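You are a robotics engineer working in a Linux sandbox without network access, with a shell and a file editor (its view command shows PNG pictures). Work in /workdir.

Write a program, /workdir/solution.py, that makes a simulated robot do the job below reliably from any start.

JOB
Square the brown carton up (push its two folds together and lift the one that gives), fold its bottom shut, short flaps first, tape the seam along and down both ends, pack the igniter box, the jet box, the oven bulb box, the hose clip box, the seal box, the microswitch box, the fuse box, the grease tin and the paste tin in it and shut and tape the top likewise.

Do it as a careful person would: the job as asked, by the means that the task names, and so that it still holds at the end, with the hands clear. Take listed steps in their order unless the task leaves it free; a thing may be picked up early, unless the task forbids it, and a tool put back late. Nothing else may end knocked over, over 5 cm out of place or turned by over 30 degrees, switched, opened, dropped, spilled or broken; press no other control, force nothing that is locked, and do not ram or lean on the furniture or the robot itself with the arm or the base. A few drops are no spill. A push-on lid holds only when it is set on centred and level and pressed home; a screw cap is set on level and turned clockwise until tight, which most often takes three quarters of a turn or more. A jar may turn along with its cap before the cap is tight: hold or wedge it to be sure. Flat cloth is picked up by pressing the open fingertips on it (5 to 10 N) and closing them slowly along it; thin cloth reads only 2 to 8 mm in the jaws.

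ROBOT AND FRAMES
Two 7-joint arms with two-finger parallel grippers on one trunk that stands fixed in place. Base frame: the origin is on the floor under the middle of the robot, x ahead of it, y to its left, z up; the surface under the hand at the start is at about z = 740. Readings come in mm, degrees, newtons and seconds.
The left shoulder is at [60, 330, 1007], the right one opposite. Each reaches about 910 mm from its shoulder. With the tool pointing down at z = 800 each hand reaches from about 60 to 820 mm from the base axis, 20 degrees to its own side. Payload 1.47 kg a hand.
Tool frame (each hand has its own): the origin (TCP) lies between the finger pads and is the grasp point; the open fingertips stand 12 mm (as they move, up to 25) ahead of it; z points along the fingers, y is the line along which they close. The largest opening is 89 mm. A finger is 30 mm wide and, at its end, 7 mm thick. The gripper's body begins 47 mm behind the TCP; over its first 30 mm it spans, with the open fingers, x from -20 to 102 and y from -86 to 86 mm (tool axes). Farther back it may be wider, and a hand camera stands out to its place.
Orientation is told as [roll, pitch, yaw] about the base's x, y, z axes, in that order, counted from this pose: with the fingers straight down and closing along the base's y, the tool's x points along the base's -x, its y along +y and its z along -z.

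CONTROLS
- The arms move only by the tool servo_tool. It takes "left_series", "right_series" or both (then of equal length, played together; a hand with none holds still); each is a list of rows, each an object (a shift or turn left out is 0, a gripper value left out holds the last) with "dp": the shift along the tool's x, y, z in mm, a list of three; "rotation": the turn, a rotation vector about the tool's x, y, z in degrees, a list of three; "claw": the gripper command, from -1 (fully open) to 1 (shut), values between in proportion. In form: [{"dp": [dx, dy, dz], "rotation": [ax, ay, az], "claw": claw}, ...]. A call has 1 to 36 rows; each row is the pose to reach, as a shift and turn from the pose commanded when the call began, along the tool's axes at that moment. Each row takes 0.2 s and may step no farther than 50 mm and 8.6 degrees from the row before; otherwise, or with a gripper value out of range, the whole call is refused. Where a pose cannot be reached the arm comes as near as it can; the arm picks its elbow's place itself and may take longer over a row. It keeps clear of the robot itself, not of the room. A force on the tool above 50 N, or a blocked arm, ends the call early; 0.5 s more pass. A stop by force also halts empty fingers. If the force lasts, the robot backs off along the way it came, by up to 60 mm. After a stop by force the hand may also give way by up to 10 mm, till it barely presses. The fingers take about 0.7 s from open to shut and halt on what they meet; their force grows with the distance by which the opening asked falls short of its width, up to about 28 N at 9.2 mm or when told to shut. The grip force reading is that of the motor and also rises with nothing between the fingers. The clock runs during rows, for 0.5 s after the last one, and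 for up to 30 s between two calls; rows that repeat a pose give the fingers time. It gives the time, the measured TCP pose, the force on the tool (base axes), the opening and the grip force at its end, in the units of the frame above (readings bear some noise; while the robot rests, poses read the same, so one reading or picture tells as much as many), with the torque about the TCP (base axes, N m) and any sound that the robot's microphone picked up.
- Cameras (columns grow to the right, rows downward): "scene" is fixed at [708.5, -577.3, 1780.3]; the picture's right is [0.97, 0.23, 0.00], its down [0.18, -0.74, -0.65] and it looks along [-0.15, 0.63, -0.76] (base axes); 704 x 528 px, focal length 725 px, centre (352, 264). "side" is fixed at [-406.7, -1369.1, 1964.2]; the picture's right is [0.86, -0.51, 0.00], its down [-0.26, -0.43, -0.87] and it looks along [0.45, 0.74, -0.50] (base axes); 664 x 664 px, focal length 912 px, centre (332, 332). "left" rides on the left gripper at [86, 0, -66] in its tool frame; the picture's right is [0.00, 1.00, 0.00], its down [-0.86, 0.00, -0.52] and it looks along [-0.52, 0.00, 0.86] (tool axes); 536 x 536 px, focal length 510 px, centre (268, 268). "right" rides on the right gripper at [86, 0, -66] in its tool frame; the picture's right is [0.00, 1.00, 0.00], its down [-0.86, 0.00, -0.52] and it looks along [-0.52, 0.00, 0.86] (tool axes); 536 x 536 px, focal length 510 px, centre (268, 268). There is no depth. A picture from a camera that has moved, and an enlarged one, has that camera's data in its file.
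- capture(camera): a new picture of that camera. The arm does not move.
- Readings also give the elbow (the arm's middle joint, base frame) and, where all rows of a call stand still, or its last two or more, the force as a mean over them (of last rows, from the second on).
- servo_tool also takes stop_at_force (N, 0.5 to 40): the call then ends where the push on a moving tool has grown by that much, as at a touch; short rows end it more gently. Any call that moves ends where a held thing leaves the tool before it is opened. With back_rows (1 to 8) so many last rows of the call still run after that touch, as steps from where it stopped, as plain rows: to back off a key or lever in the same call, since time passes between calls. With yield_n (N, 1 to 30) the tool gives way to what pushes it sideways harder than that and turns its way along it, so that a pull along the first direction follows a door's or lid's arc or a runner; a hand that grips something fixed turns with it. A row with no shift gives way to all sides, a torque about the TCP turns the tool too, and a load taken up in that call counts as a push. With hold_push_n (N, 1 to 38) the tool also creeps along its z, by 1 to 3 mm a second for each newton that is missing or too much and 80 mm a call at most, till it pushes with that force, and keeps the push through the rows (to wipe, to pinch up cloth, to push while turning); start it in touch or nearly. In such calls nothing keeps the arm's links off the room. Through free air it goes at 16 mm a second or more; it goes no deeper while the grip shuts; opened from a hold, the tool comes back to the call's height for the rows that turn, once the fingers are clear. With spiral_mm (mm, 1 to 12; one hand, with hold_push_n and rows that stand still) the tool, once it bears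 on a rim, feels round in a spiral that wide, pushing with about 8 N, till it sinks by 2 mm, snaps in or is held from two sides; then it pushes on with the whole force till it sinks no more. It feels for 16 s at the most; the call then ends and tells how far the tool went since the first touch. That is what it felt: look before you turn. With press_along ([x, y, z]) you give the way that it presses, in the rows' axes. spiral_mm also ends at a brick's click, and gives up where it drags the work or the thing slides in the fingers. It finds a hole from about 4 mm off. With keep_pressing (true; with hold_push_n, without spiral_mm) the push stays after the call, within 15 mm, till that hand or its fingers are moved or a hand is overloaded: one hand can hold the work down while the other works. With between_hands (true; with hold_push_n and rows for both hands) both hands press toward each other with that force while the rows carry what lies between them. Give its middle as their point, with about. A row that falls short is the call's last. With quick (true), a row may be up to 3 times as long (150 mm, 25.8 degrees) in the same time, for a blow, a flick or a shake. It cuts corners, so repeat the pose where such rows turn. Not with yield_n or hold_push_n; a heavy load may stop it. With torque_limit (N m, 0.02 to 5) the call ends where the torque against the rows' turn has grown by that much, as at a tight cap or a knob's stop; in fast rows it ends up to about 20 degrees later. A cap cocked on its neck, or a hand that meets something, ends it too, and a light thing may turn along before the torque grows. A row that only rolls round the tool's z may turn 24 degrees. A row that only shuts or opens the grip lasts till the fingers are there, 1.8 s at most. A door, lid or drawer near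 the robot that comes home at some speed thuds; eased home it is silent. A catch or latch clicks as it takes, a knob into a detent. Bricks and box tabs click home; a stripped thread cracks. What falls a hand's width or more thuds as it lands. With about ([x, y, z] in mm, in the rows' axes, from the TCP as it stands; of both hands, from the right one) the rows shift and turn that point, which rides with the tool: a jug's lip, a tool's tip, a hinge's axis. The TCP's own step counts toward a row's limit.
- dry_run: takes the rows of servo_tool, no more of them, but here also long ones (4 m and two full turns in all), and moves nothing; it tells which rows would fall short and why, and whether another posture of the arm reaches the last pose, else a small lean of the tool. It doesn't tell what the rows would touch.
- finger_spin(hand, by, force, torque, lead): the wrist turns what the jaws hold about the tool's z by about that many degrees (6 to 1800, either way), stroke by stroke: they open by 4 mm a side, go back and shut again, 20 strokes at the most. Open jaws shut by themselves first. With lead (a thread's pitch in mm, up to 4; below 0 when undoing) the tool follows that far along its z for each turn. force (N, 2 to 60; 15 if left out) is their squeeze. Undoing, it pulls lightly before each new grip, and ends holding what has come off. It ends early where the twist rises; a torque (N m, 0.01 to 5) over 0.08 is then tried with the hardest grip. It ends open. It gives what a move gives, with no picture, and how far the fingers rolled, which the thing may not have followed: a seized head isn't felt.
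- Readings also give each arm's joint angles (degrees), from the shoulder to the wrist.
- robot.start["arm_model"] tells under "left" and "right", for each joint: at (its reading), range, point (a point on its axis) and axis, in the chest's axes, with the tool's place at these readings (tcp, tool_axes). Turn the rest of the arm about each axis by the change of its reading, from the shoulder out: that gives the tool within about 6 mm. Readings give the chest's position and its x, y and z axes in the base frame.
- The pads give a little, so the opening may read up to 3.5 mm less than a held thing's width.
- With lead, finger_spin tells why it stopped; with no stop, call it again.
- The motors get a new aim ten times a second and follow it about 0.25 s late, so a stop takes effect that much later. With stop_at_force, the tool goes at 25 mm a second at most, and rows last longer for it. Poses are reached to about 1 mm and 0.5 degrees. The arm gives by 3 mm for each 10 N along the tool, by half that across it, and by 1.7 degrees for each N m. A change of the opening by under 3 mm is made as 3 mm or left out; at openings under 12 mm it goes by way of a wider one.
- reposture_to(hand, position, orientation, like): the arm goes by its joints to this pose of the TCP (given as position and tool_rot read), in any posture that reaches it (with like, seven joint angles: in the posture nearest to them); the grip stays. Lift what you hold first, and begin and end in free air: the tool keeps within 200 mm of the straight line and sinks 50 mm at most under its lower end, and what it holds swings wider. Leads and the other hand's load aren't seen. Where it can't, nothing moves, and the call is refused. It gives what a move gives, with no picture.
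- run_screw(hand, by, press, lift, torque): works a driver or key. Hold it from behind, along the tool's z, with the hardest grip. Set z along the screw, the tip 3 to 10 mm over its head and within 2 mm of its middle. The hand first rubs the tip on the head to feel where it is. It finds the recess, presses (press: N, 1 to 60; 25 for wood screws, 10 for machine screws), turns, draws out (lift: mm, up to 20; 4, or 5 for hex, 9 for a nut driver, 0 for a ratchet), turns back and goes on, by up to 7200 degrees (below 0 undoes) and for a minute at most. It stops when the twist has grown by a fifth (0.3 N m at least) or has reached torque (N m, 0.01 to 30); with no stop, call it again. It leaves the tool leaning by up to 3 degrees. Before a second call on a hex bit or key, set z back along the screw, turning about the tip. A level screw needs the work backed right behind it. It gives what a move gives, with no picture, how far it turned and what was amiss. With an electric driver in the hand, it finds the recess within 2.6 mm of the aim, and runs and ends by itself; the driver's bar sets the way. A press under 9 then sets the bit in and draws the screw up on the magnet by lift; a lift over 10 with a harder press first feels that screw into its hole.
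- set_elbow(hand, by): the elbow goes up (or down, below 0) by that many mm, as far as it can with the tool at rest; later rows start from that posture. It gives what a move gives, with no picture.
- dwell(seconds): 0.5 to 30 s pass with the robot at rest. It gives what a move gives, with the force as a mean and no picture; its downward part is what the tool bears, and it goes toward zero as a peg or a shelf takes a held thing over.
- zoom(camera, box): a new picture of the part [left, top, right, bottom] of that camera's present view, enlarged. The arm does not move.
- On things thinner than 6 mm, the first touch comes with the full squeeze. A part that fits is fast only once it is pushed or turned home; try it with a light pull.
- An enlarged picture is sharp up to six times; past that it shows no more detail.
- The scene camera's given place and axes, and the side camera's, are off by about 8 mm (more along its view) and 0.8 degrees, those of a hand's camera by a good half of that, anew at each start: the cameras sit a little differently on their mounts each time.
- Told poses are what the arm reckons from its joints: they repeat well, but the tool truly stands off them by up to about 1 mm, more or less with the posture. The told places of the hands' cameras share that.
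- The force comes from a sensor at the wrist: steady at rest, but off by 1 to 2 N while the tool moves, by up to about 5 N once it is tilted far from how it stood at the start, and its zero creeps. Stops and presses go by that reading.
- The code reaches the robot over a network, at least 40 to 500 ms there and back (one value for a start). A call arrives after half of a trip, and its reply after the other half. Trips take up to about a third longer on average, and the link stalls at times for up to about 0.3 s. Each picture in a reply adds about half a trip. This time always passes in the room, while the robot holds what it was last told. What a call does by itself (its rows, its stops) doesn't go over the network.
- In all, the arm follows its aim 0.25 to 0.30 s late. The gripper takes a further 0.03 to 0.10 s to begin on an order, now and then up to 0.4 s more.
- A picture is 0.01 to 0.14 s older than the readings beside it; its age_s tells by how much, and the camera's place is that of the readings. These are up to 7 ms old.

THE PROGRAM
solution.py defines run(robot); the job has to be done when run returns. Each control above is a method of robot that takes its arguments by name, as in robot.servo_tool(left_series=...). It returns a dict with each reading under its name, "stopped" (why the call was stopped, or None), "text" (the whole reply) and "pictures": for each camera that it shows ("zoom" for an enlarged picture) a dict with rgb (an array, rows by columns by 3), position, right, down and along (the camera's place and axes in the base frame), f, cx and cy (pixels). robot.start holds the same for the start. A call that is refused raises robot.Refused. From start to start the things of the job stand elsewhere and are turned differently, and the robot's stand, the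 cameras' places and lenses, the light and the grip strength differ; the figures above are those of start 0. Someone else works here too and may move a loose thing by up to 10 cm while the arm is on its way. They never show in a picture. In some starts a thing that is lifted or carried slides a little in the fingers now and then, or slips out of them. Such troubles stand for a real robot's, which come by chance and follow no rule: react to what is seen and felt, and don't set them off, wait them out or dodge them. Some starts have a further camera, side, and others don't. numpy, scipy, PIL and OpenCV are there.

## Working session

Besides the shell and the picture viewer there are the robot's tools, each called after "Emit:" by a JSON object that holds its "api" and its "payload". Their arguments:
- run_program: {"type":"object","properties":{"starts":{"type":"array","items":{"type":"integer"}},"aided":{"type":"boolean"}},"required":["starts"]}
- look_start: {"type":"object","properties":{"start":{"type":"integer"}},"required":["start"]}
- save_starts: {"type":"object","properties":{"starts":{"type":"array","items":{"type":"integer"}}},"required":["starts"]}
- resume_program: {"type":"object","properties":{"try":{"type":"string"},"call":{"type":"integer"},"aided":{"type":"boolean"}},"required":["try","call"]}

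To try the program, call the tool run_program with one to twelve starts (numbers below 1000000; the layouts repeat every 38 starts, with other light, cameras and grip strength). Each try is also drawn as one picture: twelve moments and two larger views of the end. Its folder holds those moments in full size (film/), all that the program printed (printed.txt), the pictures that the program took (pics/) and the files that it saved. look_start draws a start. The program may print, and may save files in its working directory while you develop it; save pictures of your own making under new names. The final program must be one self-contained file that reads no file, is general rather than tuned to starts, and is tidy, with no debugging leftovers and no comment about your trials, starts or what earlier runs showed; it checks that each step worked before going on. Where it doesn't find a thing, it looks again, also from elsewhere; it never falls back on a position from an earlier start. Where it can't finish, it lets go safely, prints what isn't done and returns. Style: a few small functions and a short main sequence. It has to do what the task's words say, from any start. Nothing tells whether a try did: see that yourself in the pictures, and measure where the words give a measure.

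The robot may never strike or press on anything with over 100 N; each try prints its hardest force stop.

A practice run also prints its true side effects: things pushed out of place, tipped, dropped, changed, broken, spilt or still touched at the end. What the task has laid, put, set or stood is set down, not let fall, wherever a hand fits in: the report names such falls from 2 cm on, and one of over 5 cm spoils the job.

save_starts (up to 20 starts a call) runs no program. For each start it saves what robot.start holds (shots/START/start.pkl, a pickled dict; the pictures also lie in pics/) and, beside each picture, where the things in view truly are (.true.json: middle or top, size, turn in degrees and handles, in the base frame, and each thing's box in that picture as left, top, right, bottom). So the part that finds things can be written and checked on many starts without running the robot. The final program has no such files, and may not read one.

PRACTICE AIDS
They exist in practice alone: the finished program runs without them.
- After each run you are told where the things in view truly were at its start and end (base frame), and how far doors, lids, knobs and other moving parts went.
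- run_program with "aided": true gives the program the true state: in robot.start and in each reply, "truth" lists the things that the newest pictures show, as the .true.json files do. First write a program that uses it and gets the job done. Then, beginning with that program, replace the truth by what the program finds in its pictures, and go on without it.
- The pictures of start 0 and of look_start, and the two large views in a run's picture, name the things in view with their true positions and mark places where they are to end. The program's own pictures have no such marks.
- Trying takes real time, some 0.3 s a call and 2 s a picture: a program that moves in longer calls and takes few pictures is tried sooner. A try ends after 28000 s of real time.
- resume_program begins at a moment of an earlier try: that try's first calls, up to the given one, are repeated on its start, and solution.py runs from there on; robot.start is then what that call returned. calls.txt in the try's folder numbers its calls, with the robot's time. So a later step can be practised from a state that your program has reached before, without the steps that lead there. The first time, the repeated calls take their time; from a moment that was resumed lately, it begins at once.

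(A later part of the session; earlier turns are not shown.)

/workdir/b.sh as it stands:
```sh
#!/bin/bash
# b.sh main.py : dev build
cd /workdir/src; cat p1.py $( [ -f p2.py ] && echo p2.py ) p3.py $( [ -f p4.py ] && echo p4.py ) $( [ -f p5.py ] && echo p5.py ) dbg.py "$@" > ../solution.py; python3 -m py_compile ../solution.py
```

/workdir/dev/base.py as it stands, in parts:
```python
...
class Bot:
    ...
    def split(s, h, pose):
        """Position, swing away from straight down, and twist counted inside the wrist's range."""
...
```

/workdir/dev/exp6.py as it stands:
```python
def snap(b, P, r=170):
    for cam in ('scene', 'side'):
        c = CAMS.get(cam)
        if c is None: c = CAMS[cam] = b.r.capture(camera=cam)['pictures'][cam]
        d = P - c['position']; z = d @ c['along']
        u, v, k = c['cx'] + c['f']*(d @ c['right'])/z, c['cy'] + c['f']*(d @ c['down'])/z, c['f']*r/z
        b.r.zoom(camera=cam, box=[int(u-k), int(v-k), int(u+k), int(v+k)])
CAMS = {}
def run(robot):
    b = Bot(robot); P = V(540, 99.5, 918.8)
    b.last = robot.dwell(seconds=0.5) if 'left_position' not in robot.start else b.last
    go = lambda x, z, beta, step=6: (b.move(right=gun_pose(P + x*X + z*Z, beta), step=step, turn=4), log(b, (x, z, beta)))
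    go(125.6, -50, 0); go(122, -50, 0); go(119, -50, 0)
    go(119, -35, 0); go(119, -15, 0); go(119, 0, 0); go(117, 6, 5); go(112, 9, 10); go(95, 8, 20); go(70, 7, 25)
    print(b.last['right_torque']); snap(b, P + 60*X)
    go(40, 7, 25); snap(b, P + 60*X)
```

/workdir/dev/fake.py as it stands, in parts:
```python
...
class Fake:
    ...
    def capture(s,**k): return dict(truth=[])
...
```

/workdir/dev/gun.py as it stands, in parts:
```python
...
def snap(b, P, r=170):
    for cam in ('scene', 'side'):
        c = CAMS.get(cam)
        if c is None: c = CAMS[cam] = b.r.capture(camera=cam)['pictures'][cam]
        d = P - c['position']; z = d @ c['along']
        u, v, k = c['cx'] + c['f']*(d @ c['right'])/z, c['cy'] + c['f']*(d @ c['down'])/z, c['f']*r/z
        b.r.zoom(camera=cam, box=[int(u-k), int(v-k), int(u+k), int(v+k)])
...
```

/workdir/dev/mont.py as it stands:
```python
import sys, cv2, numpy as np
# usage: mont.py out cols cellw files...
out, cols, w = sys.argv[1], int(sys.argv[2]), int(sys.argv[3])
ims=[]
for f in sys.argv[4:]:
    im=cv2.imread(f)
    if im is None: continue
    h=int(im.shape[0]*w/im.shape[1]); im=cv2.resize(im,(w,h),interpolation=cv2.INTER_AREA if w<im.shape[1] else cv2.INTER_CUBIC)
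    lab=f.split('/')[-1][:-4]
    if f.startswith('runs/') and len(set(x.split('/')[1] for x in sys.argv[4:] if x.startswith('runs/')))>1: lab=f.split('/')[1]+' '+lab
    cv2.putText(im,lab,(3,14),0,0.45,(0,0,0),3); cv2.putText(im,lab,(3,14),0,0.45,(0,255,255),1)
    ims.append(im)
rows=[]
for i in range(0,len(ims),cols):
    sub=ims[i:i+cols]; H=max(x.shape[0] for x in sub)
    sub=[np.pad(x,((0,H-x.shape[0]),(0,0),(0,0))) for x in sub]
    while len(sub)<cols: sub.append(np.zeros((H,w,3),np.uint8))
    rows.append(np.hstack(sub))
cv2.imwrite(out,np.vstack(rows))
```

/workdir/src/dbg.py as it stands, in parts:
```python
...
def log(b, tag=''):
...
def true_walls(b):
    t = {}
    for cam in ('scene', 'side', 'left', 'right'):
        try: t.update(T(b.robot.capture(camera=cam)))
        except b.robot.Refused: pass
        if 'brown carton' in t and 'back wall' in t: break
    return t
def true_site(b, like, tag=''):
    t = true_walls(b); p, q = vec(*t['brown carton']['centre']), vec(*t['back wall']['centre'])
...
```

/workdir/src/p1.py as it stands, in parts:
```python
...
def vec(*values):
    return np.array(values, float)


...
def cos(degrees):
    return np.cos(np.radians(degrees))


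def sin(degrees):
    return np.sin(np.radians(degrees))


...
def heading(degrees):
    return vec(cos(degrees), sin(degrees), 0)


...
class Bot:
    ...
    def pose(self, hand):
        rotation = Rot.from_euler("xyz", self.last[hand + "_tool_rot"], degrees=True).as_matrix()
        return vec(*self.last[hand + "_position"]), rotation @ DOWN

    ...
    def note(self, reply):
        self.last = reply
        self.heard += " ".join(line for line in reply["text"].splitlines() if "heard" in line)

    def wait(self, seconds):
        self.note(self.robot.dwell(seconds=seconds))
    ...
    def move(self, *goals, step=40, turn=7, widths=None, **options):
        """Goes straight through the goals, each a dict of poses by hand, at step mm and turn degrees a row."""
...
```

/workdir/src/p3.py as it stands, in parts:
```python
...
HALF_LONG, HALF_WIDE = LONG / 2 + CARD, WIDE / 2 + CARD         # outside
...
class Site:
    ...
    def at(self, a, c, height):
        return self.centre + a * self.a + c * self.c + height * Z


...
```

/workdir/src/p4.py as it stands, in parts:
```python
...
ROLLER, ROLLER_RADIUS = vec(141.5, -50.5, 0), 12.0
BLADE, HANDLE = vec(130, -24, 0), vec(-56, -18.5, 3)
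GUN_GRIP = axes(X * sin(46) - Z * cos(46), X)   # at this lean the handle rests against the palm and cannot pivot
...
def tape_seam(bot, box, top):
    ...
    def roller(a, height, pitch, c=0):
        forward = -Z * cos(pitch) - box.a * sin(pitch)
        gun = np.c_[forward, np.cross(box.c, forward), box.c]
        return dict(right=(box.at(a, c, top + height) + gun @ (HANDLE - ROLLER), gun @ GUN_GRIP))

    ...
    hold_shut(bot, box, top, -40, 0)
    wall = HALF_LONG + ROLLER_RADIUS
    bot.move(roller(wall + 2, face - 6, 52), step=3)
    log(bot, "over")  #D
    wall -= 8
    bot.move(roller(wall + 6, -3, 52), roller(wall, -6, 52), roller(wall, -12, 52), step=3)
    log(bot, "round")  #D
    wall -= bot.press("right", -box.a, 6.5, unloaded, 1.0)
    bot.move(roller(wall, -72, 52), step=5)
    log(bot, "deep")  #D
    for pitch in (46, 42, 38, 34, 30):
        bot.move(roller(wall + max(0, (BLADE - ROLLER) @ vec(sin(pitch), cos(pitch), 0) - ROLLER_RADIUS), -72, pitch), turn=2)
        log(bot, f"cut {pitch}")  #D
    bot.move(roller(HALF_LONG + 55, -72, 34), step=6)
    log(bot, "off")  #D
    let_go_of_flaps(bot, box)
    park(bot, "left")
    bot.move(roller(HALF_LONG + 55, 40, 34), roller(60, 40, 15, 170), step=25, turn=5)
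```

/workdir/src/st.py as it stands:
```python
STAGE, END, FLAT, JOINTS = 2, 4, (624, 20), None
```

Emit:
{"api": "resume_program", "payload": {"try": "030_start20", "call": 46, "aided": true}}

```text
start 20: the program crashed; ended at 285 s after 71 calls; force stops 0; side effects: none; picture: runs/037_start20/film.png
truly, at the start (base frame, mm): brown carton middle [624.0, 95.0, 742.0], turned -90.0 degrees; igniter box middle [515.0, 336.0, 758.0], turned 148.0 degrees; brown carton inside top [579.0, 95.0, 818.0], turned -90.0 degrees; jet box middle [499.0, 263.0, 754.0], turned -4.0 degrees; oven bulb box middle [602.0, 360.0, 757.0], turned -93.0 degrees; hose clip box middle [704.0, 252.0, 756.0], turned 81.0 degrees; seal box middle [703.0, 393.0, 753.0], turned 108.0 degrees; microswitch box middle [820.0, 202.0, 755.0], turned -143.0 degrees; fuse box middle [599.0, 241.0, 752.0], turned 95.0 degrees; grease tin middle [811.0, 301.0, 756.0], turned -47.0 degrees; paste tin middle [824.0, 108.0, 756.0], turned 46.0 degrees; brown carton back bottom flap middle [535.0, -55.0, 751.0], turned to 0.0 degrees (shut 90.0, open 0.0); brown carton right bottom flap middle [539.0, -90.0, 744.0], turned to -0.0 degrees (shut 90.0, open 0.0); brown carton back wall middle [624.0, -55.0, 751.0], turned to 178.0 degrees (shut 90.0, open 0.0); brown carton right wall middle [624.0, -90.0, 744.0], turned to 2.0 degrees (shut 90.0, open 0.0); brown carton left bottom flap middle [539.0, 130.0, 748.0], turned to 0.0 degrees (shut 90.0, open 0.0)
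truly, at the end (base frame, mm): brown carton middle [599.0, 123.0, 866.0], turned 168.0 degrees; igniter box middle [515.0, 336.0, 758.0], turned 148.0 degrees; brown carton inside top [584.0, 48.0, 911.0], turned 168.0 degrees; jet box middle [499.0, 263.0, 754.0], turned -4.0 degrees; oven bulb box middle [602.0, 360.0, 757.0], turned -93.0 degrees; hose clip box middle [704.0, 252.0, 756.0], turned 81.0 degrees; seal box middle [703.0, 393.0, 753.0], turned 108.0 degrees; microswitch box middle [820.0, 202.0, 755.0], turned -143.0 degrees; fuse box middle [598.0, 258.0, 752.0], turned 94.0 degrees; grease tin middle [811.0, 301.0, 756.0], turned -47.0 degrees; paste tin middle [824.0, 108.0, 756.0], turned 46.0 degrees; brown carton right bottom flap middle [510.0, 63.0, 912.0], turned to 91.1 degrees (shut 90.0, open 0.0); brown carton right wall middle [473.0, 71.0, 866.0], turned to 89.1 degrees (shut 90.0, open 0.0); brown carton front bottom flap middle [592.0, 86.0, 917.0], turned to 90.3 degrees (shut 90.0, open 0.0); brown carton back bottom flap middle [574.0, 11.0, 917.0], turned to 90.4 degrees (shut 90.0, open 0.0); brown carton right top flap middle [473.0, 71.0, 782.0], turned to 0.1 degrees (shut 90.0, open 0.0)
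truly, parts that move: brown carton back bottom flap turns from 90 (shut) to 0 (open) degrees: 0 at the start, 0 to 90.4 on the way, 90.4 at the end; brown carton right bottom flap turns from 90 (shut) to 0 (open) degrees: -0 at the start, -0 to 91.1 on the way, 91.1 at the end; brown carton back wall turns from 90 (shut) to 0 (open) degrees: 178 at the start, 90.9 to 178 on the way, 90.9 at the end; brown carton right wall turns from 90 (shut) to 0 (open) degrees: 2 at the start, 2 to 89.1 on the way, 89.1 at the end; brown carton left bottom flap turns from 90 (shut) to 0 (open) degrees: 0 at the start, 0 to 90.8 on the way, 90.8 at the end; brown carton front bottom flap turns from 90 (shut) to 0 (open) degrees: 49.5 at the start, 49.5 to 90.4 on the way, 90.3 at the end; brown carton right top flap turns from 90 (shut) to 0 (open) degrees: 0.1 at the start, 0.1 to 0.1 on the way, 0.1 at the end; brown carton back top flap turns from 90 (shut) to 0 (open) degrees: 0.2 at the start, 0.2 to 0.3 on the way, 0.3 at the end
Traceback (most recent call last):
  File "solution.py", line 625, in run
    tumble(bot, true_site(bot, site, 'taped'), (0, BOTTOM_UP - 66), site, (-20, HALF_LONG))
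                ~~~~~~~~~^^^^^^^^^^^^^^^^^^^^
  File "solution.py", line 564, in true_site
    t = true_walls(b); p, q = vec(*t['brown carton']['centre']), vec(*t['back wall']['centre'])
                                                                      ~^^^^^^^^^^^^^
KeyError: 'back wall'
```

```bash
cd /workdir && tail -n +16 runs/037*/log.txt
```

```text
#207 middle F -0,-0,-0 | -1,0,5  (602, 110, 866, 164, 90)
#211 near F -0,-0,-0 | -0,0,3  (602, 110, 866, 164, 90) heard: rip, rip
#220 held F -6,2,17 | 0,0,4  ERR-l[1, 0, 12]/0 (602, 110, 866, 164, 90) heard: rip
#224 over F -6,2,17 | -1,1,-4  ERR-l[1, 0, 12]/0 (602, 110, 866, 164, 90)
#227 round F -2,0,16 | -6,2,-3  ERR-l[2, 0, 12]/1 (603, 109, 866, 164, 90) heard: rip
#228   press 1.7 F -1,0,16 | -6,2,-3  ERR-l[2, 0, 12]/1 (603, 109, 866, 164, 90)
#228   press 2.9 F -0,-0,15 | -7,2,-3  ERR-l[2, 0, 12]/1 (603, 109, 866, 164, 90) heard: rip
#232 deep F 1,-1,15 | -6,2,-3  ERR-l[3, 0, 12]/1 (604, 109, 866, 164, 90) heard: rip
#234 cut 46 F 1,-1,15 | -7,2,-2  ERR-l[3, 0, 12]/1 (604, 109, 866, 164, 90)
#235 cut 42 F 4,-2,14 | -10,4,0  ERR-l[4, 0, 12]/1 ERR-r[-6, 3, 1]/1 (605, 109, 866, 164, 90)
#237 cut 38 F 5,-2,14 | -15,4,5  ERR-l[4, 0, 13]/1 ERR-r[-8, 5, 1]/1 (605, 109, 866, 164, 90)
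#238 cut 34 F 6,-2,14 | -16,5,4  ERR-l[5, 0, 12]/1 ERR-r[-9, 6, 2]/2 (606, 109, 866, 164, 90)
#239 cut 30 F 7,-2,14 | -18,4,7  ERR-l[5, 0, 13]/1 ERR-r[-10, 7, 5]/2 (607, 109, 866, 164, 90)
#242 off F 6,-2,15 | -1,0,-4  ERR-l[5, 0, 12]/1 (606, 109, 866, 164, 90)
== stage 3 at 283.7
```

View /workdir/runs/037_start20/film.png

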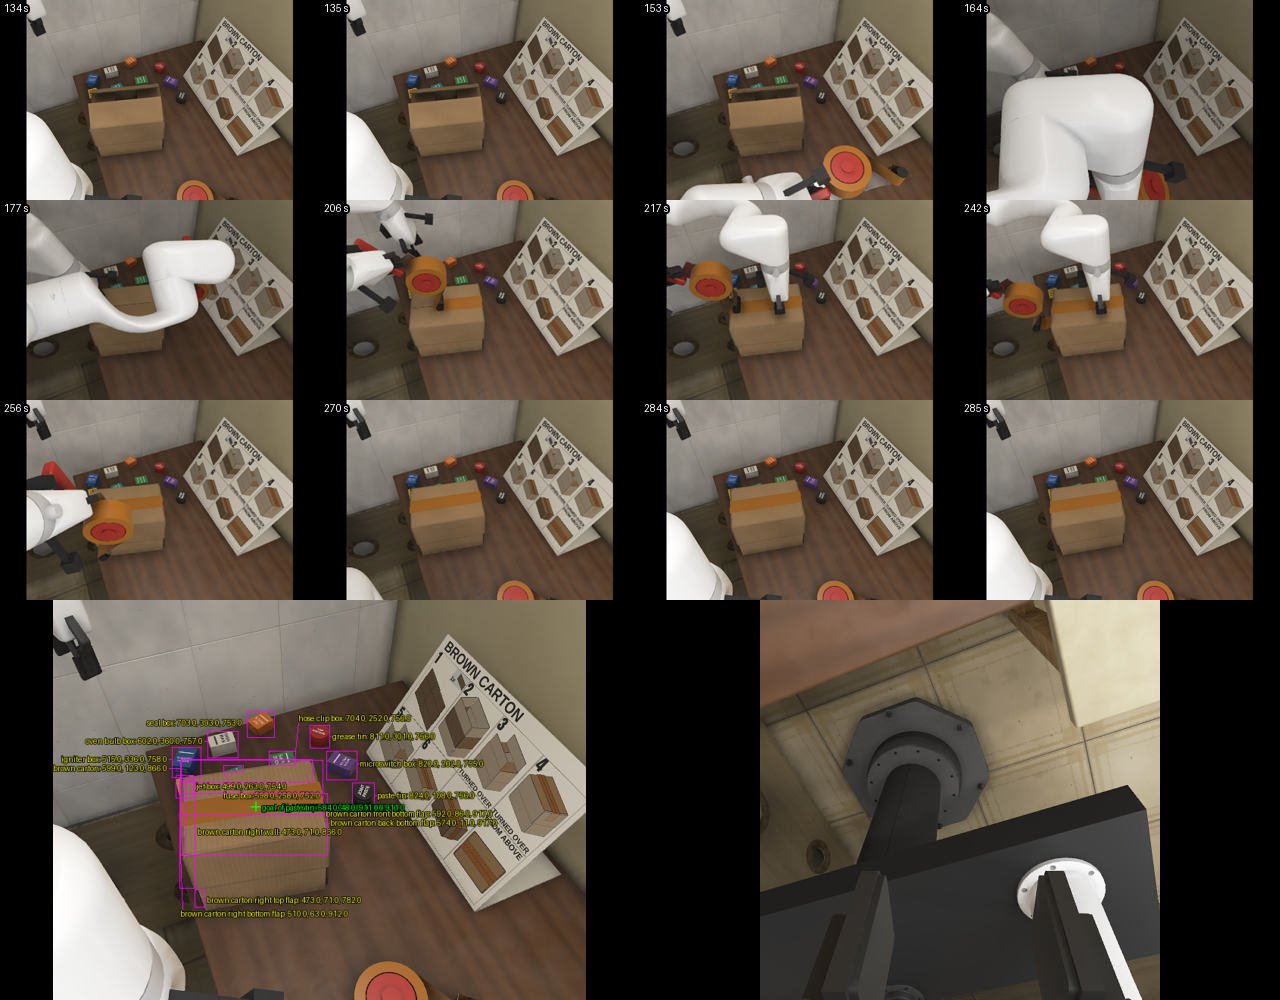

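```bash
cd /workdir && ls runs/037*/pics; tail -32 runs/037*/calls.txt | tr '\n' ';'
```

```text
067_scene.json
067_scene.png
069_right.json
069_right.png
144_scene.json
144_scene.png
145_scene.json
145_scene.png
146_side.json
146_side.png
147_left.json
147_left.png
148_right.json
148_right.png
85 226.6 s servo_tool;86 227.6 s servo_tool;87 228.5 s servo_tool;88 232.3 s servo_tool;89 233.9 s servo_tool;90 235.2 s servo_tool;91 236.6 s servo_tool;92 237.9 s servo_tool;93 239.3 s servo_tool;94 242.2 s servo_tool;95 244.6 s servo_tool;96 246.3 s servo_tool;97 247.6 s servo_tool;98 250.8 s servo_tool;99 251.8 s set_elbow;100 256.3 s servo_tool;101 260.8 s reposture_to;102 264.7 s servo_tool;103 268.1 s servo_tool;104 270.4 s servo_tool;105 271.9 s servo_tool;106 275.5 s servo_tool;107 278.9 s reposture_to;108 280.6 s servo_tool;109 281.6 s servo_tool;110 282.7 s set_elbow;111 283.7 s set_elbow;112 283.9 s capture;113 284.2 s capture;114 284.5 s capture;115 284.9 s capture;116 285.2 s capture;
```

```bash
cd /workdir && ls runs/037*/film; python3 - <<'E'
from PIL import Image
import glob
f=sorted(glob.glob('runs/037*/film/*'))
ims=[Image.open(f[7]).crop((20,220,320,460)).resize((600,480),Image.LANCZOS), Image.open(f[8]).crop((100,200,400,440)).resize((600,480),Image.LANCZOS)]
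s=Image.open(glob.glob('runs/037*/pics/146_side.png')[0]); print(s.size)
o=Image.new('RGB',(1200,480)); o.paste(ims[0],(0,0)); o.paste(ims[1],(600,0)); o.save('v/a.png')
E
grep -n "cut\|beta" dev/exp6.py | head -30; grep -n "snap" -B6 -A3 runs/024*/printed.txt | cut -c1-220 | tail -30
```

```text
00_134s.png
01_135s.png
02_153s.png
03_164s.png
04_177s.png
05_206s.png
06_217s.png
07_242s.png
08_256s.png
09_270s.png
10_284s.png
11_285s.png
(664, 664)
12:    go = lambda x, z, beta, step=6: (b.move(right=gun_pose(P + x*X + z*Z, beta), step=step, turn=4), log(b, (x, z, beta)))
```

View /workdir/v/a.png

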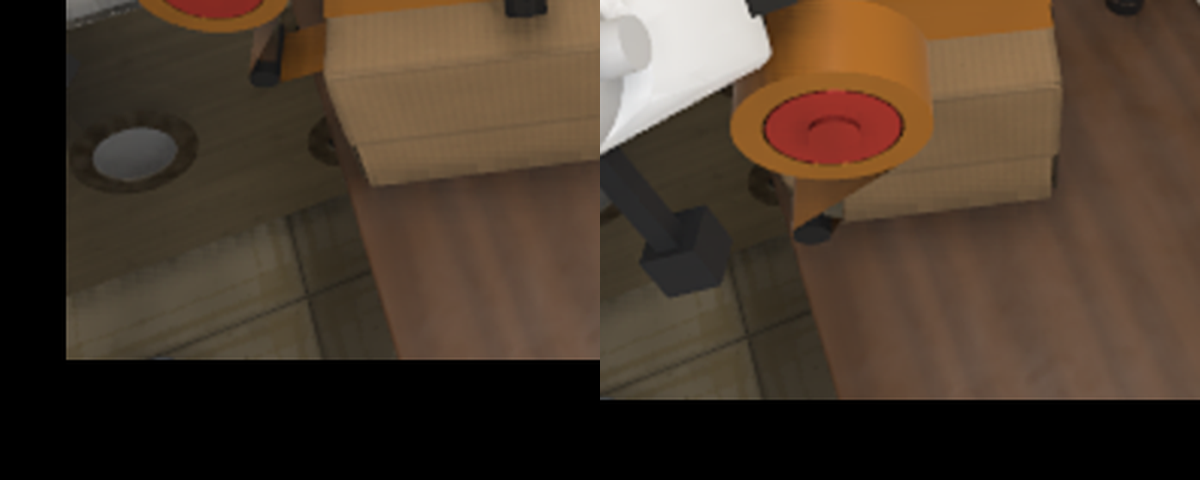

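```bash
cd /workdir && for r in 023 024 025 026; do echo "== $r"; grep -c "" runs/$r*/printed.txt; grep -n "snap" runs/$r*/printed.txt runs/$r*/log.txt 2>/dev/null| cut -c1-250; done; tail -22 runs/024*/printed.txt | cut -c1-200; sed -n '/^def run/,$p' runs/024*/solution.py | tail -30; sed -n '/^def gun_pose/,/^def /p' runs/024*/solution.py; grep -rl snap runs/*/printed.txt runs/*/log.txt
```

```text
== 023
25
== 024
30
== 025
1
== 026
20
runs/026_start0/printed.txt:10:(135, -60, 0) F [0.1, 1.9, 18.8] [1.7, -0.4, -4.5]  ERR-r[-11.   1.  -4.]/1 ([540.0, 176.0, 866.0], -179.0, 90) ['heard: snap']
runs/026_start0/printed.txt:15:(135, -60, 0) F [-1.4, 2.0, 19.3] [1.6, -0.4, -4.7]  ERR-r[-11.   2.  -4.]/1 ([540.0, 176.0, 866.0], -179.0, 90) ['heard: snap']
runs/026_start0/printed.txt:20:(135, -60, 0) F [-1.0, 1.9, 19.1] [1.2, -0.4, -4.4]  ERR-r[-11.   1.  -3.]/1 ([540.0, 176.0, 866.0], -179.0, 90) ['heard: snap']
(-30, 6, 40) F [1.2, 0.4, 0.2] [0.9, -1.0, 3.1]  ERR-l[ -2.   2. -13.]/1 ERR-r[-0.  1.  4.]/1 None 
(-100, 6, 50) F [1.3, 0.4, 0.1] [0.4, -0.5, 2.1]  ERR-l[ -2.   2. -13.]/1 None 
side F [-13.6, 1.9, 32.5] [0.2, -1.5, 2.5]  ERR-l[-2.  0.  8.]/0 None 
(-110, 6, 52) F [-12.7, 1.2, 31.8] [-1.5, -0.9, 3.3]  ERR-l[-2.  0.  8.]/0 None 
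(-117, 4, 52) F [-7.7, 0.3, 30.5] [-4.8, -0.7, 0.1]  ERR-l[0. 0. 8.]/1 None 
(-120, -3, 52) F [-7.7, 0.3, 30.7] [-2.6, -1.0, -4.5]  ERR-l[0. 0. 8.]/1 None 
(-120, -20, 52) F [-7.7, 0.2, 30.6] [-2.0, -0.5, -4.6]  ERR-l[0. 0. 8.]/1 None 
(-120, -50, 52) F [-7.6, 0.1, 30.6] [-1.9, -0.6, -4.5]  ERR-l[0. 0. 8.]/1 None 
[45.7, -21.4, 16.4, 148.1, 158.2, 22.2, -30.9]
(-121, -50, 45) F [-7.5, 0.2, 30.7] [-1.7, -0.4, -4.4]  ERR-l[0. 0. 8.]/1 ([543.0, 175.0, 866.0], -179.0, 90) 
[0.09, 0.52, 0.0]
(-122, -50, 40) F [-7.7, 0.4, 30.6] [-1.3, -0.7, -4.8]  ERR-l[0. 0. 8.]/1 ([543.0, 175.0, 866.0], -179.0, 90) 
[0.09, 0.42, -0.04]
(-124, -50, 35) F [-7.4, -0.1, 30.7] [-1.8, -0.7, -4.4]  ERR-l[0. 0. 8.]/1 ([543.0, 175.0, 866.0], -179.0, 90) 
[0.11, 0.39, -0.05]
(-126, -50, 30) F [-7.5, 0.3, 31.0] [-1.8, -1.0, -4.1]  ERR-l[0. 0. 8.]/1 ([543.0, 175.0, 866.0], -179.0, 90) 
[-0.03, 0.48, -0.08]
(-128, -50, 25) F [-6.8, -0.1, 30.7] [-4.3, -0.7, -2.1]  ERR-l[0. 0. 8.]/1 ([543.0, 175.0, 866.0], -179.0, 90) 
[0.1, 0.58, -0.07]
(-130, -50, 20) F [-6.9, 0.3, 30.3] [-6.8, -1.3, 1.1]  ERR-l[0. 0. 8.]/1 ERR-r[-3.  2.  2.]/1 ([543.0, 175.0, 866.0], -179.0, 90) 
[-0.07, 0.79, -0.14]
(-160, -50, 20) F [-7.0, 0.1, 30.5] [0.1, -0.7, -4.7]  ERR-l[1. 0. 8.]/1 ([543.0, 175.0, 866.0], -179.0, 90) 
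def run(robot):
    b = Bot(robot); P = V(540, 99.5, 918.8)
    b.cmd['right'] = gun_pose(P + 135.6*X - 50*Z, 0)
    go = lambda x, z, beta, step=6: (b.move(right=gun_pose(P + x*X + z*Z, beta), step=step, turn=4), log(b, (round(x), z, beta)))
    go(119, -50, 0); go(119, 0, 0); go(117, 6, 0); go(112, 9, 2); go(95, 9, 5); go(78, 9, 5)
    b.move(left=(b.cmd['left'][0] + 25*Z - 10*X, None), step=5, claw={'left': claw_for(76)}); log(b, 'left up')
    b.move(left=(b.cmd['left'][0] + 30*Z + 200*Y, None))
    go(40, 8, 20); go(-30, 6, 40); go(-100, 6, 50)
    R = Rz(-90) @ DOWN
    side = lambda z, y=50: at(P + 45*X + y*Y + z*Z, R, V(0, 0, 24.5))
    b.move(left=side(40, 150), claw={'left': 1}); b.move(left=side(20)); b.move(left=side(-7), step=5); log(b, 'side')
    go(-110, 6, 52); go(-117, 4, 52); go(-120, -3, 52); go(-120, -20, 52); go(-120, -50, 52)
    print(b.last['right_joint angles']); snap(b, P - 60*X)
    for beta in (45, 40, 35, 30, 25, 20):
        c, s = cs(beta)
        go(-113.6 + 5 - max(12, -11.5*s + 26.5*c), -50, beta); print(b.last['right_torque'])
    snap(b, P - 60*X)
    go(-160, -50, 20); snap(b, P - 60*X)
def gun_pose(roller, beta, u=-X):
    c, s = cs(beta)
    gx = -Z*c - u*s; gz = np.cross(Z, u); G = np.c_[gx, np.cross(gz, gx), gz]
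    return roller + G @ (GRIP - ROLLER), G @ G_TOOL

def take_gun(b):
runs/026_start0/printed.txt
runs/027_start0/printed.txt
```

```bash
cd /workdir && cat runs/026*/printed.txt | cut -c1-160; sed -n '/^def run/,$p' runs/026*/solution.py | head -22; cat runs/027*/printed.txt | cut -c1-160 | head -30; ls runs/024*/pics | tr '\n' ' '; cat dev/gun.py | head -30
```

```text
(119, -60, 0) F [0.4, 2.0, 18.9] [2.9, -0.2, -4.4]  None 
[0.12, -0.6, -0.14]
(119, -30, 0) F [0.3, 1.9, 18.6] [3.1, -0.4, -4.9]  None 
(160, -20, 0) F [0.5, 1.9, 18.7] [-0.2, -0.5, -4.6]  ERR-r[-12.   1.  -4.]/0 None [' reach, approached as far as the arm can: row 7 (row 7: the arm is stretched
(135, -60, 0) F [0.1, 1.5, 18.9] [1.3, 0.0, -4.3]  ERR-r[-10.   1.  -3.]/1 ([540.0, 176.0, 866.0], -179.0, 90) 
(116, -60, 0) F [0.1, 1.7, 18.8] [7.6, 0.1, -4.2]  ERR-r[-7. -1. -2.]/3 ([540.0, 176.0, 866.0], -179.0, 90) 
[0.21, -1.38, -0.16]
(116, -30, 0) F [-0.3, 1.9, 18.9] [6.1, -0.8, -5.0]  ERR-r[-7. -0. -2.]/2 ([540.0, 176.0, 867.0], -179.0, 90) ['heard: rip']
(160, -20, 0) F [0.2, 1.6, 18.8] [-0.2, -0.4, -4.8]  ERR-r[-12.   2.  -4.]/0 ([540.0, 176.0, 866.0], -179.0, 90) 
(135, -60, 0) F [0.1, 1.9, 18.8] [1.7, -0.4, -4.5]  ERR-r[-11.   1.  -4.]/1 ([540.0, 176.0, 866.0], -179.0, 90) ['heard: snap']
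(113, -60, 0) F [-0.1, 1.6, 18.4] [7.6, 0.1, -4.6]  ERR-r[-7. -1. -2.]/3 ([540.0, 176.0, 867.0], -179.0, 90) 
[0.26, -1.4, -0.14]
(113, -30, 0) F [-1.3, 1.9, 19.5] [6.4, -0.3, -5.4]  ERR-r[-8. -1. -3.]/2 ([540.0, 176.0, 867.0], -179.0, 90) ['heard: rip']
(160, -20, 0) F [-1.1, 2.1, 19.3] [0.0, -0.6, -4.7]  ERR-r[-12.   2.  -4.]/0 ([540.0, 176.0, 866.0], -179.0, 90) 
(135, -60, 0) F [-1.4, 2.0, 19.3] [1.6, -0.4, -4.7]  ERR-r[-11.   2.  -4.]/1 ([540.0, 176.0, 866.0], -179.0, 90) ['heard: snap']
(110, -60, 0) F [-1.5, 1.7, 19.2] [7.7, 0.0, -4.6]  ERR-r[-8. -0. -2.]/3 ([540.0, 176.0, 866.0], -179.0, 90) 
[0.26, -1.42, -0.12]
(110, -30, 0) F [-1.3, 1.8, 19.3] [6.5, -0.7, -5.0]  ERR-r[-8. -0. -3.]/2 ([540.0, 176.0, 866.0], -179.0, 90) ['heard: rip']
(160, -20, 0) F [-1.1, 1.6, 19.3] [-0.1, -0.5, -4.7]  ERR-r[-11.   1.  -4.]/0 ([540.0, 176.0, 866.0], -179.0, 90) 
(135, -60, 0) F [-1.0, 1.9, 19.1] [1.2, -0.4, -4.4]  ERR-r[-11.   1.  -3.]/1 ([540.0, 176.0, 866.0], -179.0, 90) ['heard: snap']
def run(robot):
    b = Bot(robot); P = V(540, 99.5, 918.8)
    b.cmd['right'] = gun_pose(P + 135.6*X - 50*Z, 0)
    go = lambda x, z, beta, step=6: (b.move(right=gun_pose(P + x*X + z*Z, beta), step=step, turn=4), log(b, (round(x), z, beta)))
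    for x in (119, 116, 113, 110):
        go(x, -60, 0); print(b.last['right_torque']); go(x, -30, 0); go(160, -20, 0)
        b.r.zoom(camera='scene', box=[330, 200, 500, 400])
        go(135, -60, 0)
(135, -70, 0) F [0.2, 2.2, 19.0] [-0.3, -0.4, -4.7]  None 
(118, -70, 0) F [0.8, 1.7, 18.9] [3.6, -0.5, -4.5]  None 
(118, -55, 0) F [0.1, 2.0, 18.7] [3.4, -0.6, -5.1]  None 
(118, -45, 0) F [0.0, 1.9, 19.2] [3.1, -0.7, -4.2]  None ['heard: rip']
(122, -45, 0) F [-0.1, 2.0, 18.8] [1.9, -0.5, -4.6]  None 
(122, -25, 0) F [0.3, 1.8, 19.0] [1.5, -0.6, -4.3]  None 
(128, -25, 0) F [0.2, 2.0, 18.9] [-0.9, -0.1, -4.7]  None 
(128, 0, 0) F [0.3, 1.9, 19.0] [-0.1, -0.5, -4.8]  None 
(124, 12, 0) F [0.0, 2.0, 19.1] [0.1, -0.5, -4.5]  None 
(112, 16, 2) F [0.4, 2.1, 18.2] [-0.3, -0.2, -4.4]  None 
(90, 16, 5) F [0.4, 1.8, 18.5] [-0.1, -0.4, -4.6]  None 
(80, 10, 5) F [0.6, 1.7, 18.9] [0.8, 0.0, 3.0]  None ['heard: snap, rip']
(60, 10, 5) F [0.8, 2.0, 18.7] [0.8, -0.2, 3.8]  None ['heard: rip']
(60, 40, -30) F [-0.1, 2.1, 19.1] [-0.2, 0.0, -4.7]  ERR-r[-42.   2.   3.]/13 None ['each, approached as far as the arm can: row 13 (row 13: the arm is stretche
(65, 60, -60) F [-0.1, 2.2, 19.0] [0.0, -0.3, -4.6]  ERR-r[-107.    2.   66.]/43 None [' reach, approached as far as the arm can: row 1 (row 1: the arm is stret
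away F [0.1, 1.6, 18.8] [0.1, -0.5, -4.7]  ERR-r[-81.   2.  -4.]/43 None ['heard: snap']
125_scene.json 125_scene.png 126_zoom.json 126_zoom.png 127_side.json 127_side.png 128_zoom.json 128_zoom.png 135_zoom.json 135_zoom.png 136_zoom.json 136_zoom.png 138_zoom.json 138_zoom.png 139_zoom.json 139_zoom.png X, Y = V(1,0,0), V(0,1,0)
ROLLER = V(141.5, -50.5, 0); GRIP = V(-54, -18.5, 3)
LAM = 28
G_TOOL = tool(X*cs(LAM)[1] - Z*cs(LAM)[0], X)
def gun_pose(roller, beta, u=-X):
    c, s = cs(beta)
    gx = -Z*c - u*s; gz = np.cross(Z, u); G = np.c_[gx, np.cross(gz, gx), gz]
    return roller + G @ (GRIP - ROLLER), G @ G_TOOL

def take_gun(b):
    g = dict(centre=[514,-174], yaw=-2)
    G = Rz(g['yaw']); p = V(*g['centre'][:2], 769) + G @ GRIP
    b.move(right=(p + 150*Z, G @ G_TOOL), claw={'right': claw_for(60)})
    log(b, 'over'); b.move(right=(p + 30*Z, None), step=20); b.move(right=(p, None), step=5); log(b, 'at gun'); print(b.last['right_joint angles'])
    b.play({'right': [b.cmd['right']]*5}, claw={'right': 1}); print(b.last['right_grip_width'], b.last['right_grasp_force'])
    b.move(right=(p + 100*Z, None), step=10); r = b.r.dwell(seconds=1); log(b, 'lifted', r); print(r['right_torque'])
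    print(T(b.r.capture(camera='scene')).get('red tape gun'))
    b.r.capture(camera='right')
    b.move(right=(V(560, -190, 1000), None), step=25)
    b.move(right=gun_pose(V(640, -60, 900), 0), step=25, turn=6); log(b, 'pre'); print(b.last['right_joint angles'], b.last['right_torque'])
    print(T(b.r.capture(camera='scene')).get('red tape gun'))

def hold(b, P):
    R = tool(-Z*cs(20)[0] + X*cs(20)[1], X)
    pose = lambda z: at(P - 85*X + z*Z, R, V(-15, 0, tip_z(70)))
    b.move(left=pose(110), claw={'left': claw_for(70)})
    for z in (-14,):
        b.move(left=pose(z), step=8); log(b, z)

def snap(b, P, r=170):
```

```bash
cd /workdir && python3 - <<'E'
s=open('src/p4.py').read()
old=s[s.index("    bot.move(roller(wall, -72, 52), step=5)\n"):s.index("    bot.move(roller(HALF_LONG + 55, -72, 34), step=6)")]
new='''    def real():  #D
        p, r = bot.pose("right"); g = r @ GUN_GRIP.T; q = p + g @ (ROLLER - HANDLE) - box.at(0, 0, top)  #D
        return f"real {q @ box.a:.1f} {q[2]:.1f} {np.degrees(np.arctan2(-g[:, 0] @ box.a, -g[2, 0])):.1f}"  #D
    bot.move(roller(wall, -40, 52), step=5)
    log(bot, "deep " + real())  #D
    snap(bot, box.at(125, 0, top - 20), 110)  #D
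    bot.heard = ""
    for pitch in (46, 42, 38, 34, 30):
        bot.move(roller(wall + max(0, (BLADE - ROLLER) @ vec(sin(pitch), cos(pitch), 0) - ROLLER_RADIUS), -40, pitch), turn=2)
        log(bot, f"cut {pitch} " + real())  #D
    snap(bot, box.at(125, 0, top - 20), 110)  #D
    if "snap" not in bot.heard:
        bot.move(roller(132, -40, 52), roller(132, -72, 52), step=5)
        log(bot, f"span " + real())  #D
        for pitch in (46, 42, 38, 34, 30):
            bot.move(roller(132, -72, pitch), turn=2)
            log(bot, f"cut {pitch} " + real())  #D
        snap(bot, box.at(125, 0, top - 20), 110)  #D
'''
s=s.replace(old,new)
s=s.replace('''    log(bot, "off")  #D\n''','''    log(bot, "off")  #D\n    snap(bot, box.at(125, 0, top - 20), 110)  #D\n''')
open('src/p4.py','w').write(s)
s=open('src/p1.py').read()
s=s.replace('''        self.last = reply
''','''        self.last = reply
        if "heard" in reply["text"] and set(reply["text"].split("heard:")[1].split("\\n")[0].replace(",", " ").split()) - {"rip"}: log(self, "SOUND")  #D
''')
open('src/p1.py','w').write(s)
s=open('src/dbg.py').read()
s=s.replace("if 'brown carton' in t and 'back wall' in t: break\n    return t","""if 'brown carton' in t and 'back wall' in t: break
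    if 'back wall' not in t: t['back wall'] = dict(centre=vec(*t['brown carton']['centre']) + 150 * heading(t['brown carton']['yaw'] + 90))
    return t""")
s+='''def snap(b, point, r, cams=('side',)):
    for cam in cams:
        try: p = b.robot.capture(camera=cam)['pictures'][cam]
        except b.robot.Refused: continue
        d = point - p['position']; z = d @ p['along']; u, v, k = p['cx'] + p['f'] * (d @ p['right']) / z, p['cy'] + p['f'] * (d @ p['down']) / z, p['f'] * r / z
        b.robot.zoom(camera=cam, box=[int(max(0, u - k)), int(max(0, v - k)), int(u + k), int(v + k)])
'''
open('src/dbg.py','w').write(s)
E
./b.sh m2.py st.py
```

```text
(no output)
```

Emit:
{"api": "resume_program", "payload": {"try": "030_start20", "call": 46, "aided": true}}

```text
start 20: the program ran to its end; ended at 371 s after 107 calls; force stops 0; side effects: none; picture: runs/038_start20/film.png
truly, at the start (base frame, mm): brown carton middle [624.0, 95.0, 742.0], turned -90.0 degrees; igniter box middle [515.0, 336.0, 758.0], turned 148.0 degrees; brown carton inside top [579.0, 95.0, 818.0], turned -90.0 degrees; jet box middle [499.0, 263.0, 754.0], turned -4.0 degrees; oven bulb box middle [602.0, 360.0, 757.0], turned -93.0 degrees; hose clip box middle [704.0, 252.0, 756.0], turned 81.0 degrees; seal box middle [703.0, 393.0, 753.0], turned 108.0 degrees; microswitch box middle [820.0, 202.0, 755.0], turned -143.0 degrees; fuse box middle [599.0, 241.0, 752.0], turned 95.0 degrees; grease tin middle [811.0, 301.0, 756.0], turned -47.0 degrees; paste tin middle [824.0, 108.0, 756.0], turned 46.0 degrees; brown carton back bottom flap middle [535.0, -55.0, 751.0], turned to 0.0 degrees (shut 90.0, open 0.0); brown carton right bottom flap middle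 [539.0, -90.0, 744.0], turned to -0.0 degrees (shut 90.0, open 0.0); brown carton back wall middle [624.0, -55.0, 751.0], turned to 178.0 degrees (shut 90.0, open 0.0); brown carton right wall middle [624.0, -90.0, 744.0], turned to 2.0 degrees (shut 90.0, open 0.0); brown carton left bottom flap middle [539.0, 130.0, 748.0], turned to 0.0 degrees (shut 90.0, open 0.0)
truly, at the end (base frame, mm): brown carton middle [599.0, 113.0, 792.0], turned -15.0 degrees; igniter box middle [515.0, 336.0, 758.0], turned 148.0 degrees; brown carton inside top [578.0, 39.0, 748.0], turned -15.0 degrees; jet box middle [499.0, 263.0, 754.0], turned -4.0 degrees; oven bulb box middle [602.0, 360.0, 757.0], turned -93.0 degrees; hose clip box middle [704.0, 252.0, 756.0], turned 81.0 degrees; seal box middle [703.0, 393.0, 753.0], turned 108.0 degrees; microswitch box middle [820.0, 202.0, 755.0], turned -143.0 degrees; grease tin middle [811.0, 301.0, 756.0], turned -47.0 degrees; paste tin middle [824.0, 108.0, 756.0], turned 46.0 degrees; brown carton left top flap middle [471.0, 68.0, 877.0], turned to 0.1 degrees (shut 90.0, open 0.0); brown carton front top flap middle [607.0, 145.0, 862.0], turned to -61.1 degrees (shut 90.0, open 0.0); brown carton back top flap middle [551.0, -68.0, 861.0], turned to -61.3 degrees (shut 90.0, open 0.0); brown carton left wall middle [471.0, 68.0, 792.0], turned to 89.1 degrees (shut 90.0, open 0.0); red tape gun middle [629.0, -287.0, 769.0], turned -1.0 degrees; brown carton back wall middle [560.0, -36.0, 792.0], turned to 90.9 degrees (shut 90.0, open 0.0)
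truly, parts that move: brown carton back bottom flap turns from 90 (shut) to 0 (open) degrees: 0 at the start, 0 to 90.4 on the way, 90.3 at the end; brown carton right bottom flap turns from 90 (shut) to 0 (open) degrees: -0 at the start, -0 to 91.4 on the way, 90.1 at the end; brown carton back wall turns from 90 (shut) to 0 (open) degrees: 178 at the start, 90.9 to 178 on the way, 90.9 at the end; brown carton right wall turns from 90 (shut) to 0 (open) degrees: 2 at the start, 2 to 89.1 on the way, 89.1 at the end; brown carton left bottom flap turns from 90 (shut) to 0 (open) degrees: 0 at the start, 0 to 90.8 on the way, 90.1 at the end; brown carton front bottom flap turns from 90 (shut) to 0 (open) degrees: 49.5 at the start, 49.5 to 90.4 on the way, 90.3 at the end; brown carton right top flap turns from 90 (shut) to 0 (open) degrees: 0.1 at the start, 0.1 to 0.1 on the way, 0.1 at the end; brown carton back top flap turns from 90 (shut) to 0 (open) degrees: 0.2 at the start, -105.3 to 1.1 on the way, -61.3 at the end
```

```bash
cd /workdir && tail -n +21 runs/038*/log.txt; python3 dev/mont.py v/a.png 4 350 runs/038*/pics/*zoom.png
```

```text
#226 round F -1,1,17 | -10,4,10  ERR-l[2, -1, 12]/1 ERR-r[-7, 4, 11]/3 (601, 109, 866, 164, 90) heard: rip
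#227   press -3.9 F -1,1,17 | -5,3,6  ERR-l[2, -1, 12]/1 ERR-r[-5, 2, 9]/4 (601, 109, 866, 164, 90)
#228   press -2.3 F -1,0,17 | -9,3,8  ERR-l[2, -1, 12]/1 ERR-r[-6, 3, 10]/3 (601, 109, 866, 164, 90)
#229   press -4.4 F -1,1,17 | -5,3,6  ERR-l[2, -1, 12]/1 ERR-r[-4, 2, 10]/3 (601, 109, 866, 164, 90)
#230   press -2.9 F -1,1,17 | -7,3,8  ERR-l[2, -1, 12]/1 ERR-r[-6, 2, 10]/3 (601, 109, 866, 164, 90)
#232 deep real 122.1 -6.4 57.5 F 5,-2,15 | -21,6,23  ERR-l[4, -2, 12]/1 ERR-r[-13, 8, 20]/6 (604, 108, 866, 164, 90)
#234 cut 46 real 118.0 -4.6 51.8 F 5,-1,15 | -17,6,25  ERR-l[4, -2, 12]/1 ERR-r[-11, 7, 22]/6 (604, 108, 866, 164, 90)
#235 cut 42 real 115.7 -3.4 47.9 F 5,-2,14 | -15,5,26  ERR-l[4, -2, 12]/1 ERR-r[-10, 7, 24]/6 (604, 108, 866, 164, 90)
#237 SOUND F 1,-0,17 | -0,-2,-5  ERR-l[4, -2, 12]/1 ERR-r[9, -7, 9]/2 (604, 108, 866, 164, 90) heard: snap, rip
#237 cut 38 real 115.2 -34.9 40.1 F 1,-0,17 | -0,-2,-5  ERR-l[4, -2, 12]/1 (604, 108, 866, 164, 90) heard: snap, rip
#238 cut 34 real 120.2 -33.0 35.7 F 3,-1,16 | -1,1,-4  ERR-l[4, -2, 12]/1 (604, 108, 866, 164, 90)
#239 cut 30 real 121.4 -33.0 31.7 F 4,-1,16 | -1,1,-4  ERR-l[4, -2, 12]/1 (604, 108, 866, 164, 90)
#243 off F 4,-1,16 | -1,0,-4  ERR-l[4, -2, 12]/1 (604, 108, 866, 164, 90)
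#258 SOUND F 0,0,-0 | -1,1,-4  ERR-r[113, -211, 136]/17 (602, 110, 866, 164, 90) heard: snap
== stage 3 at 285.4
taped site [580.  36.] off a,c,yaw [-2.5  3.5 -1.9] z 866.0 866.0
#296 clasped 71 F 2,7,-0 | -4,-7,1  ERR-l[3, 7, -1]/1 (602, 111, 867, 164, 90)
#302 rolled F 2,9,0 | -2,-8,-0  ERR-l[2, 6, -1]/0 ERR-r[1, -6, -2]/0 (634, 105, 866, -92, 91)
#304 down F 2,10,4 | -3,-9,4  ERR-l[3, 7, 1]/0 ERR-r[2, -6, 2]/0 (634, 105, 854, -105, 91)
#305 STOP F 0,0,0 | -0,1,0  ERR-l[5, 15, -2]/0 ERR-r[-4, -16, -1]/0 (634, 104, 854, -105, 91) stopped in row 3 (left hand): the held thing left the tool; the commanded pose is now the measured one
on end site [614.  30.] off a,c,yaw [-2.9  0.5 -0.5] z 854.0 853.0
#319 clasped 65 F 2,7,0 | -2,-7,2  ERR-l[2, 7, 0]/1 (634, 105, 854, -105, 91)
#326 rolled F 2,10,0 | -2,-9,-1  ERR-l[1, 7, 0]/0 ERR-r[1, -6, -1]/0 (599, 115, 805, -15, 90)
#327 down F 1,11,3 | -2,-9,4  ERR-l[2, 7, 2]/1 ERR-r[2, -6, 1]/0 (600, 115, 792, -15, 90)
#329 STOP F 0,0,0 | -1,1,1  ERR-l[4, 15, 0]/0 ERR-r[-5, -15, 0]/0 (599, 114, 792, -15, 90) stopped in row 3 (left hand): the held thing left the tool; the commanded pose is now the measured one
== stage 4 at 341.6
upright site [580.  40.] off a,c,yaw [-1.6  0.1  0.3] z 792.0 792.0
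#359 spread F 0,-1,5 | 0,1,6 back_t=-105 front_t=-105 (599, 113, 792, -15, 90)
#363 spread rest F 0,-0,-0 | -0,0,0 front_t=-61 back_t=-61 (599, 113, 792, -15, 90)
== stage 5 at 370.5
== stage 6 at 370.5
== stage 7 at 370.5
```

View /workdir/v/a.png

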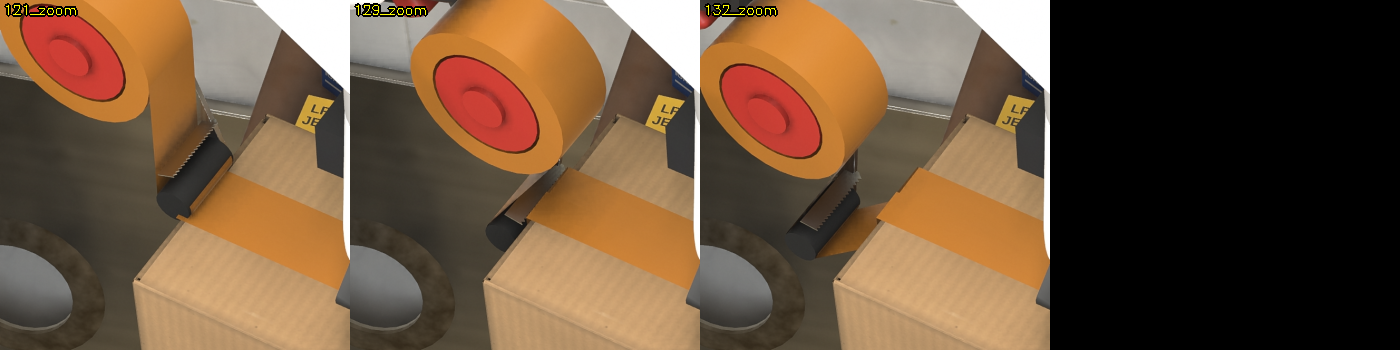

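```bash
cd /workdir && sed -n 6,21p runs/038*/log.txt | cut -c1-140; sed -n 6,16p runs/037*/log.txt | cut -c1-140
```

```text
#157 gun 22.0 28.3 F 0,0,-0 | 0,0,-4 front_b=50 back_b=50 (602, 111, 866, 164, 90)
#167 held F -2,1,16 | 0,-0,-4  ERR-l[3, -1, 11]/1 (602, 110, 866, 164, 90)
#176 free F -2,1,16 | -1,1,-4  ERR-l[3, -1, 11]/1 (602, 110, 866, 164, 90)
#179   press 4.1 F -2,1,16 | 4,-1,-4  ERR-l[3, -1, 11]/1 (602, 110, 866, 164, 90)
#180   press 5.6 F -2,1,16 | 4,-0,-4  ERR-l[3, -1, 11]/1 (602, 110, 866, 164, 90)
#181   press 6.4 F -2,1,17 | 4,-1,-4  ERR-l[3, -1, 11]/1 (601, 110, 867, 164, 90)
#184 far top F -4,2,17 | 4,-1,-4  ERR-l[3, -1, 11]/1 (602, 110, 866, 164, 90) heard: rip, rip
#188 on top F -2,1,16 | 0,0,3  ERR-l[3, -1, 11]/1 (601, 110, 866, 164, 90) heard: rip
#189   press 0.3 F -2,1,16 | 0,1,4  ERR-l[3, -1, 11]/1 (601, 110, 866, 164, 90)
#195 left off F 0,-0,-0 | -0,1,4  (602, 110, 866, 164, 90)
#204 middle F -0,-0,-0 | -0,0,4  (602, 110, 866, 164, 90)
#208 near F -0,0,-0 | -1,0,4  (602, 110, 866, 164, 90) heard: rip, rip
#217 STOP F -0,0,3 | -1,0,-1  ERR-l[2, 0, 8]/0 (601, 110, 866, 164, 90) stopped in row 2 (left hand): the held thing left the tool; the comm
#220 held F -2,2,17 | -0,0,-2  ERR-l[2, -1, 12]/1 (601, 110, 866, 164, 90)
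#223 over F -2,2,18 | -1,0,-4  ERR-l[2, -1, 12]/1 (601, 109, 866, 164, 90)
#226 round F -1,1,17 | -10,4,10  ERR-l[2, -1, 12]/1 ERR-r[-7, 4, 11]/3 (601, 109, 866, 164, 90) heard: rip
#157 gun 22.0 28.6 F 0,0,-0 | -0,0,-4 front_b=50 back_b=50 (602, 111, 866, 164, 90)
#169 held F -2,1,16 | 0,-0,-4  ERR-l[3, 0, 13]/1 (602, 110, 866, 164, 90)
#178 free F -2,1,16 | -1,1,-4  ERR-l[3, 0, 13]/1 (602, 110, 866, 164, 90)
#181   press 4.3 F -2,1,16 | 3,-0,-4  ERR-l[3, 0, 12]/1 (602, 110, 866, 164, 90)
#182   press 6.2 F -2,1,16 | 4,-1,-4  ERR-l[3, 0, 12]/1 (602, 110, 866, 164, 90)
#183   press 7.4 F -2,1,17 | 4,-1,-4  ERR-l[3, 0, 12]/1 (602, 110, 866, 164, 90)
#186 far top F -3,1,17 | 4,-1,-4  ERR-l[3, 0, 12]/1 (602, 110, 866, 164, 90) heard: rip, rip
#190 on top F -3,1,16 | 0,1,4  ERR-l[3, -1, 12]/1 (602, 110, 866, 164, 90) heard: rip
#191   press 0.3 F -3,1,17 | -0,1,4  ERR-l[3, -1, 12]/1 (602, 110, 866, 164, 90)
#198 left off F -0,-0,-0 | 0,0,4  (602, 110, 866, 164, 90)
#207 middle F -0,-0,-0 | -1,0,5  (602, 110, 866, 164, 90)
```

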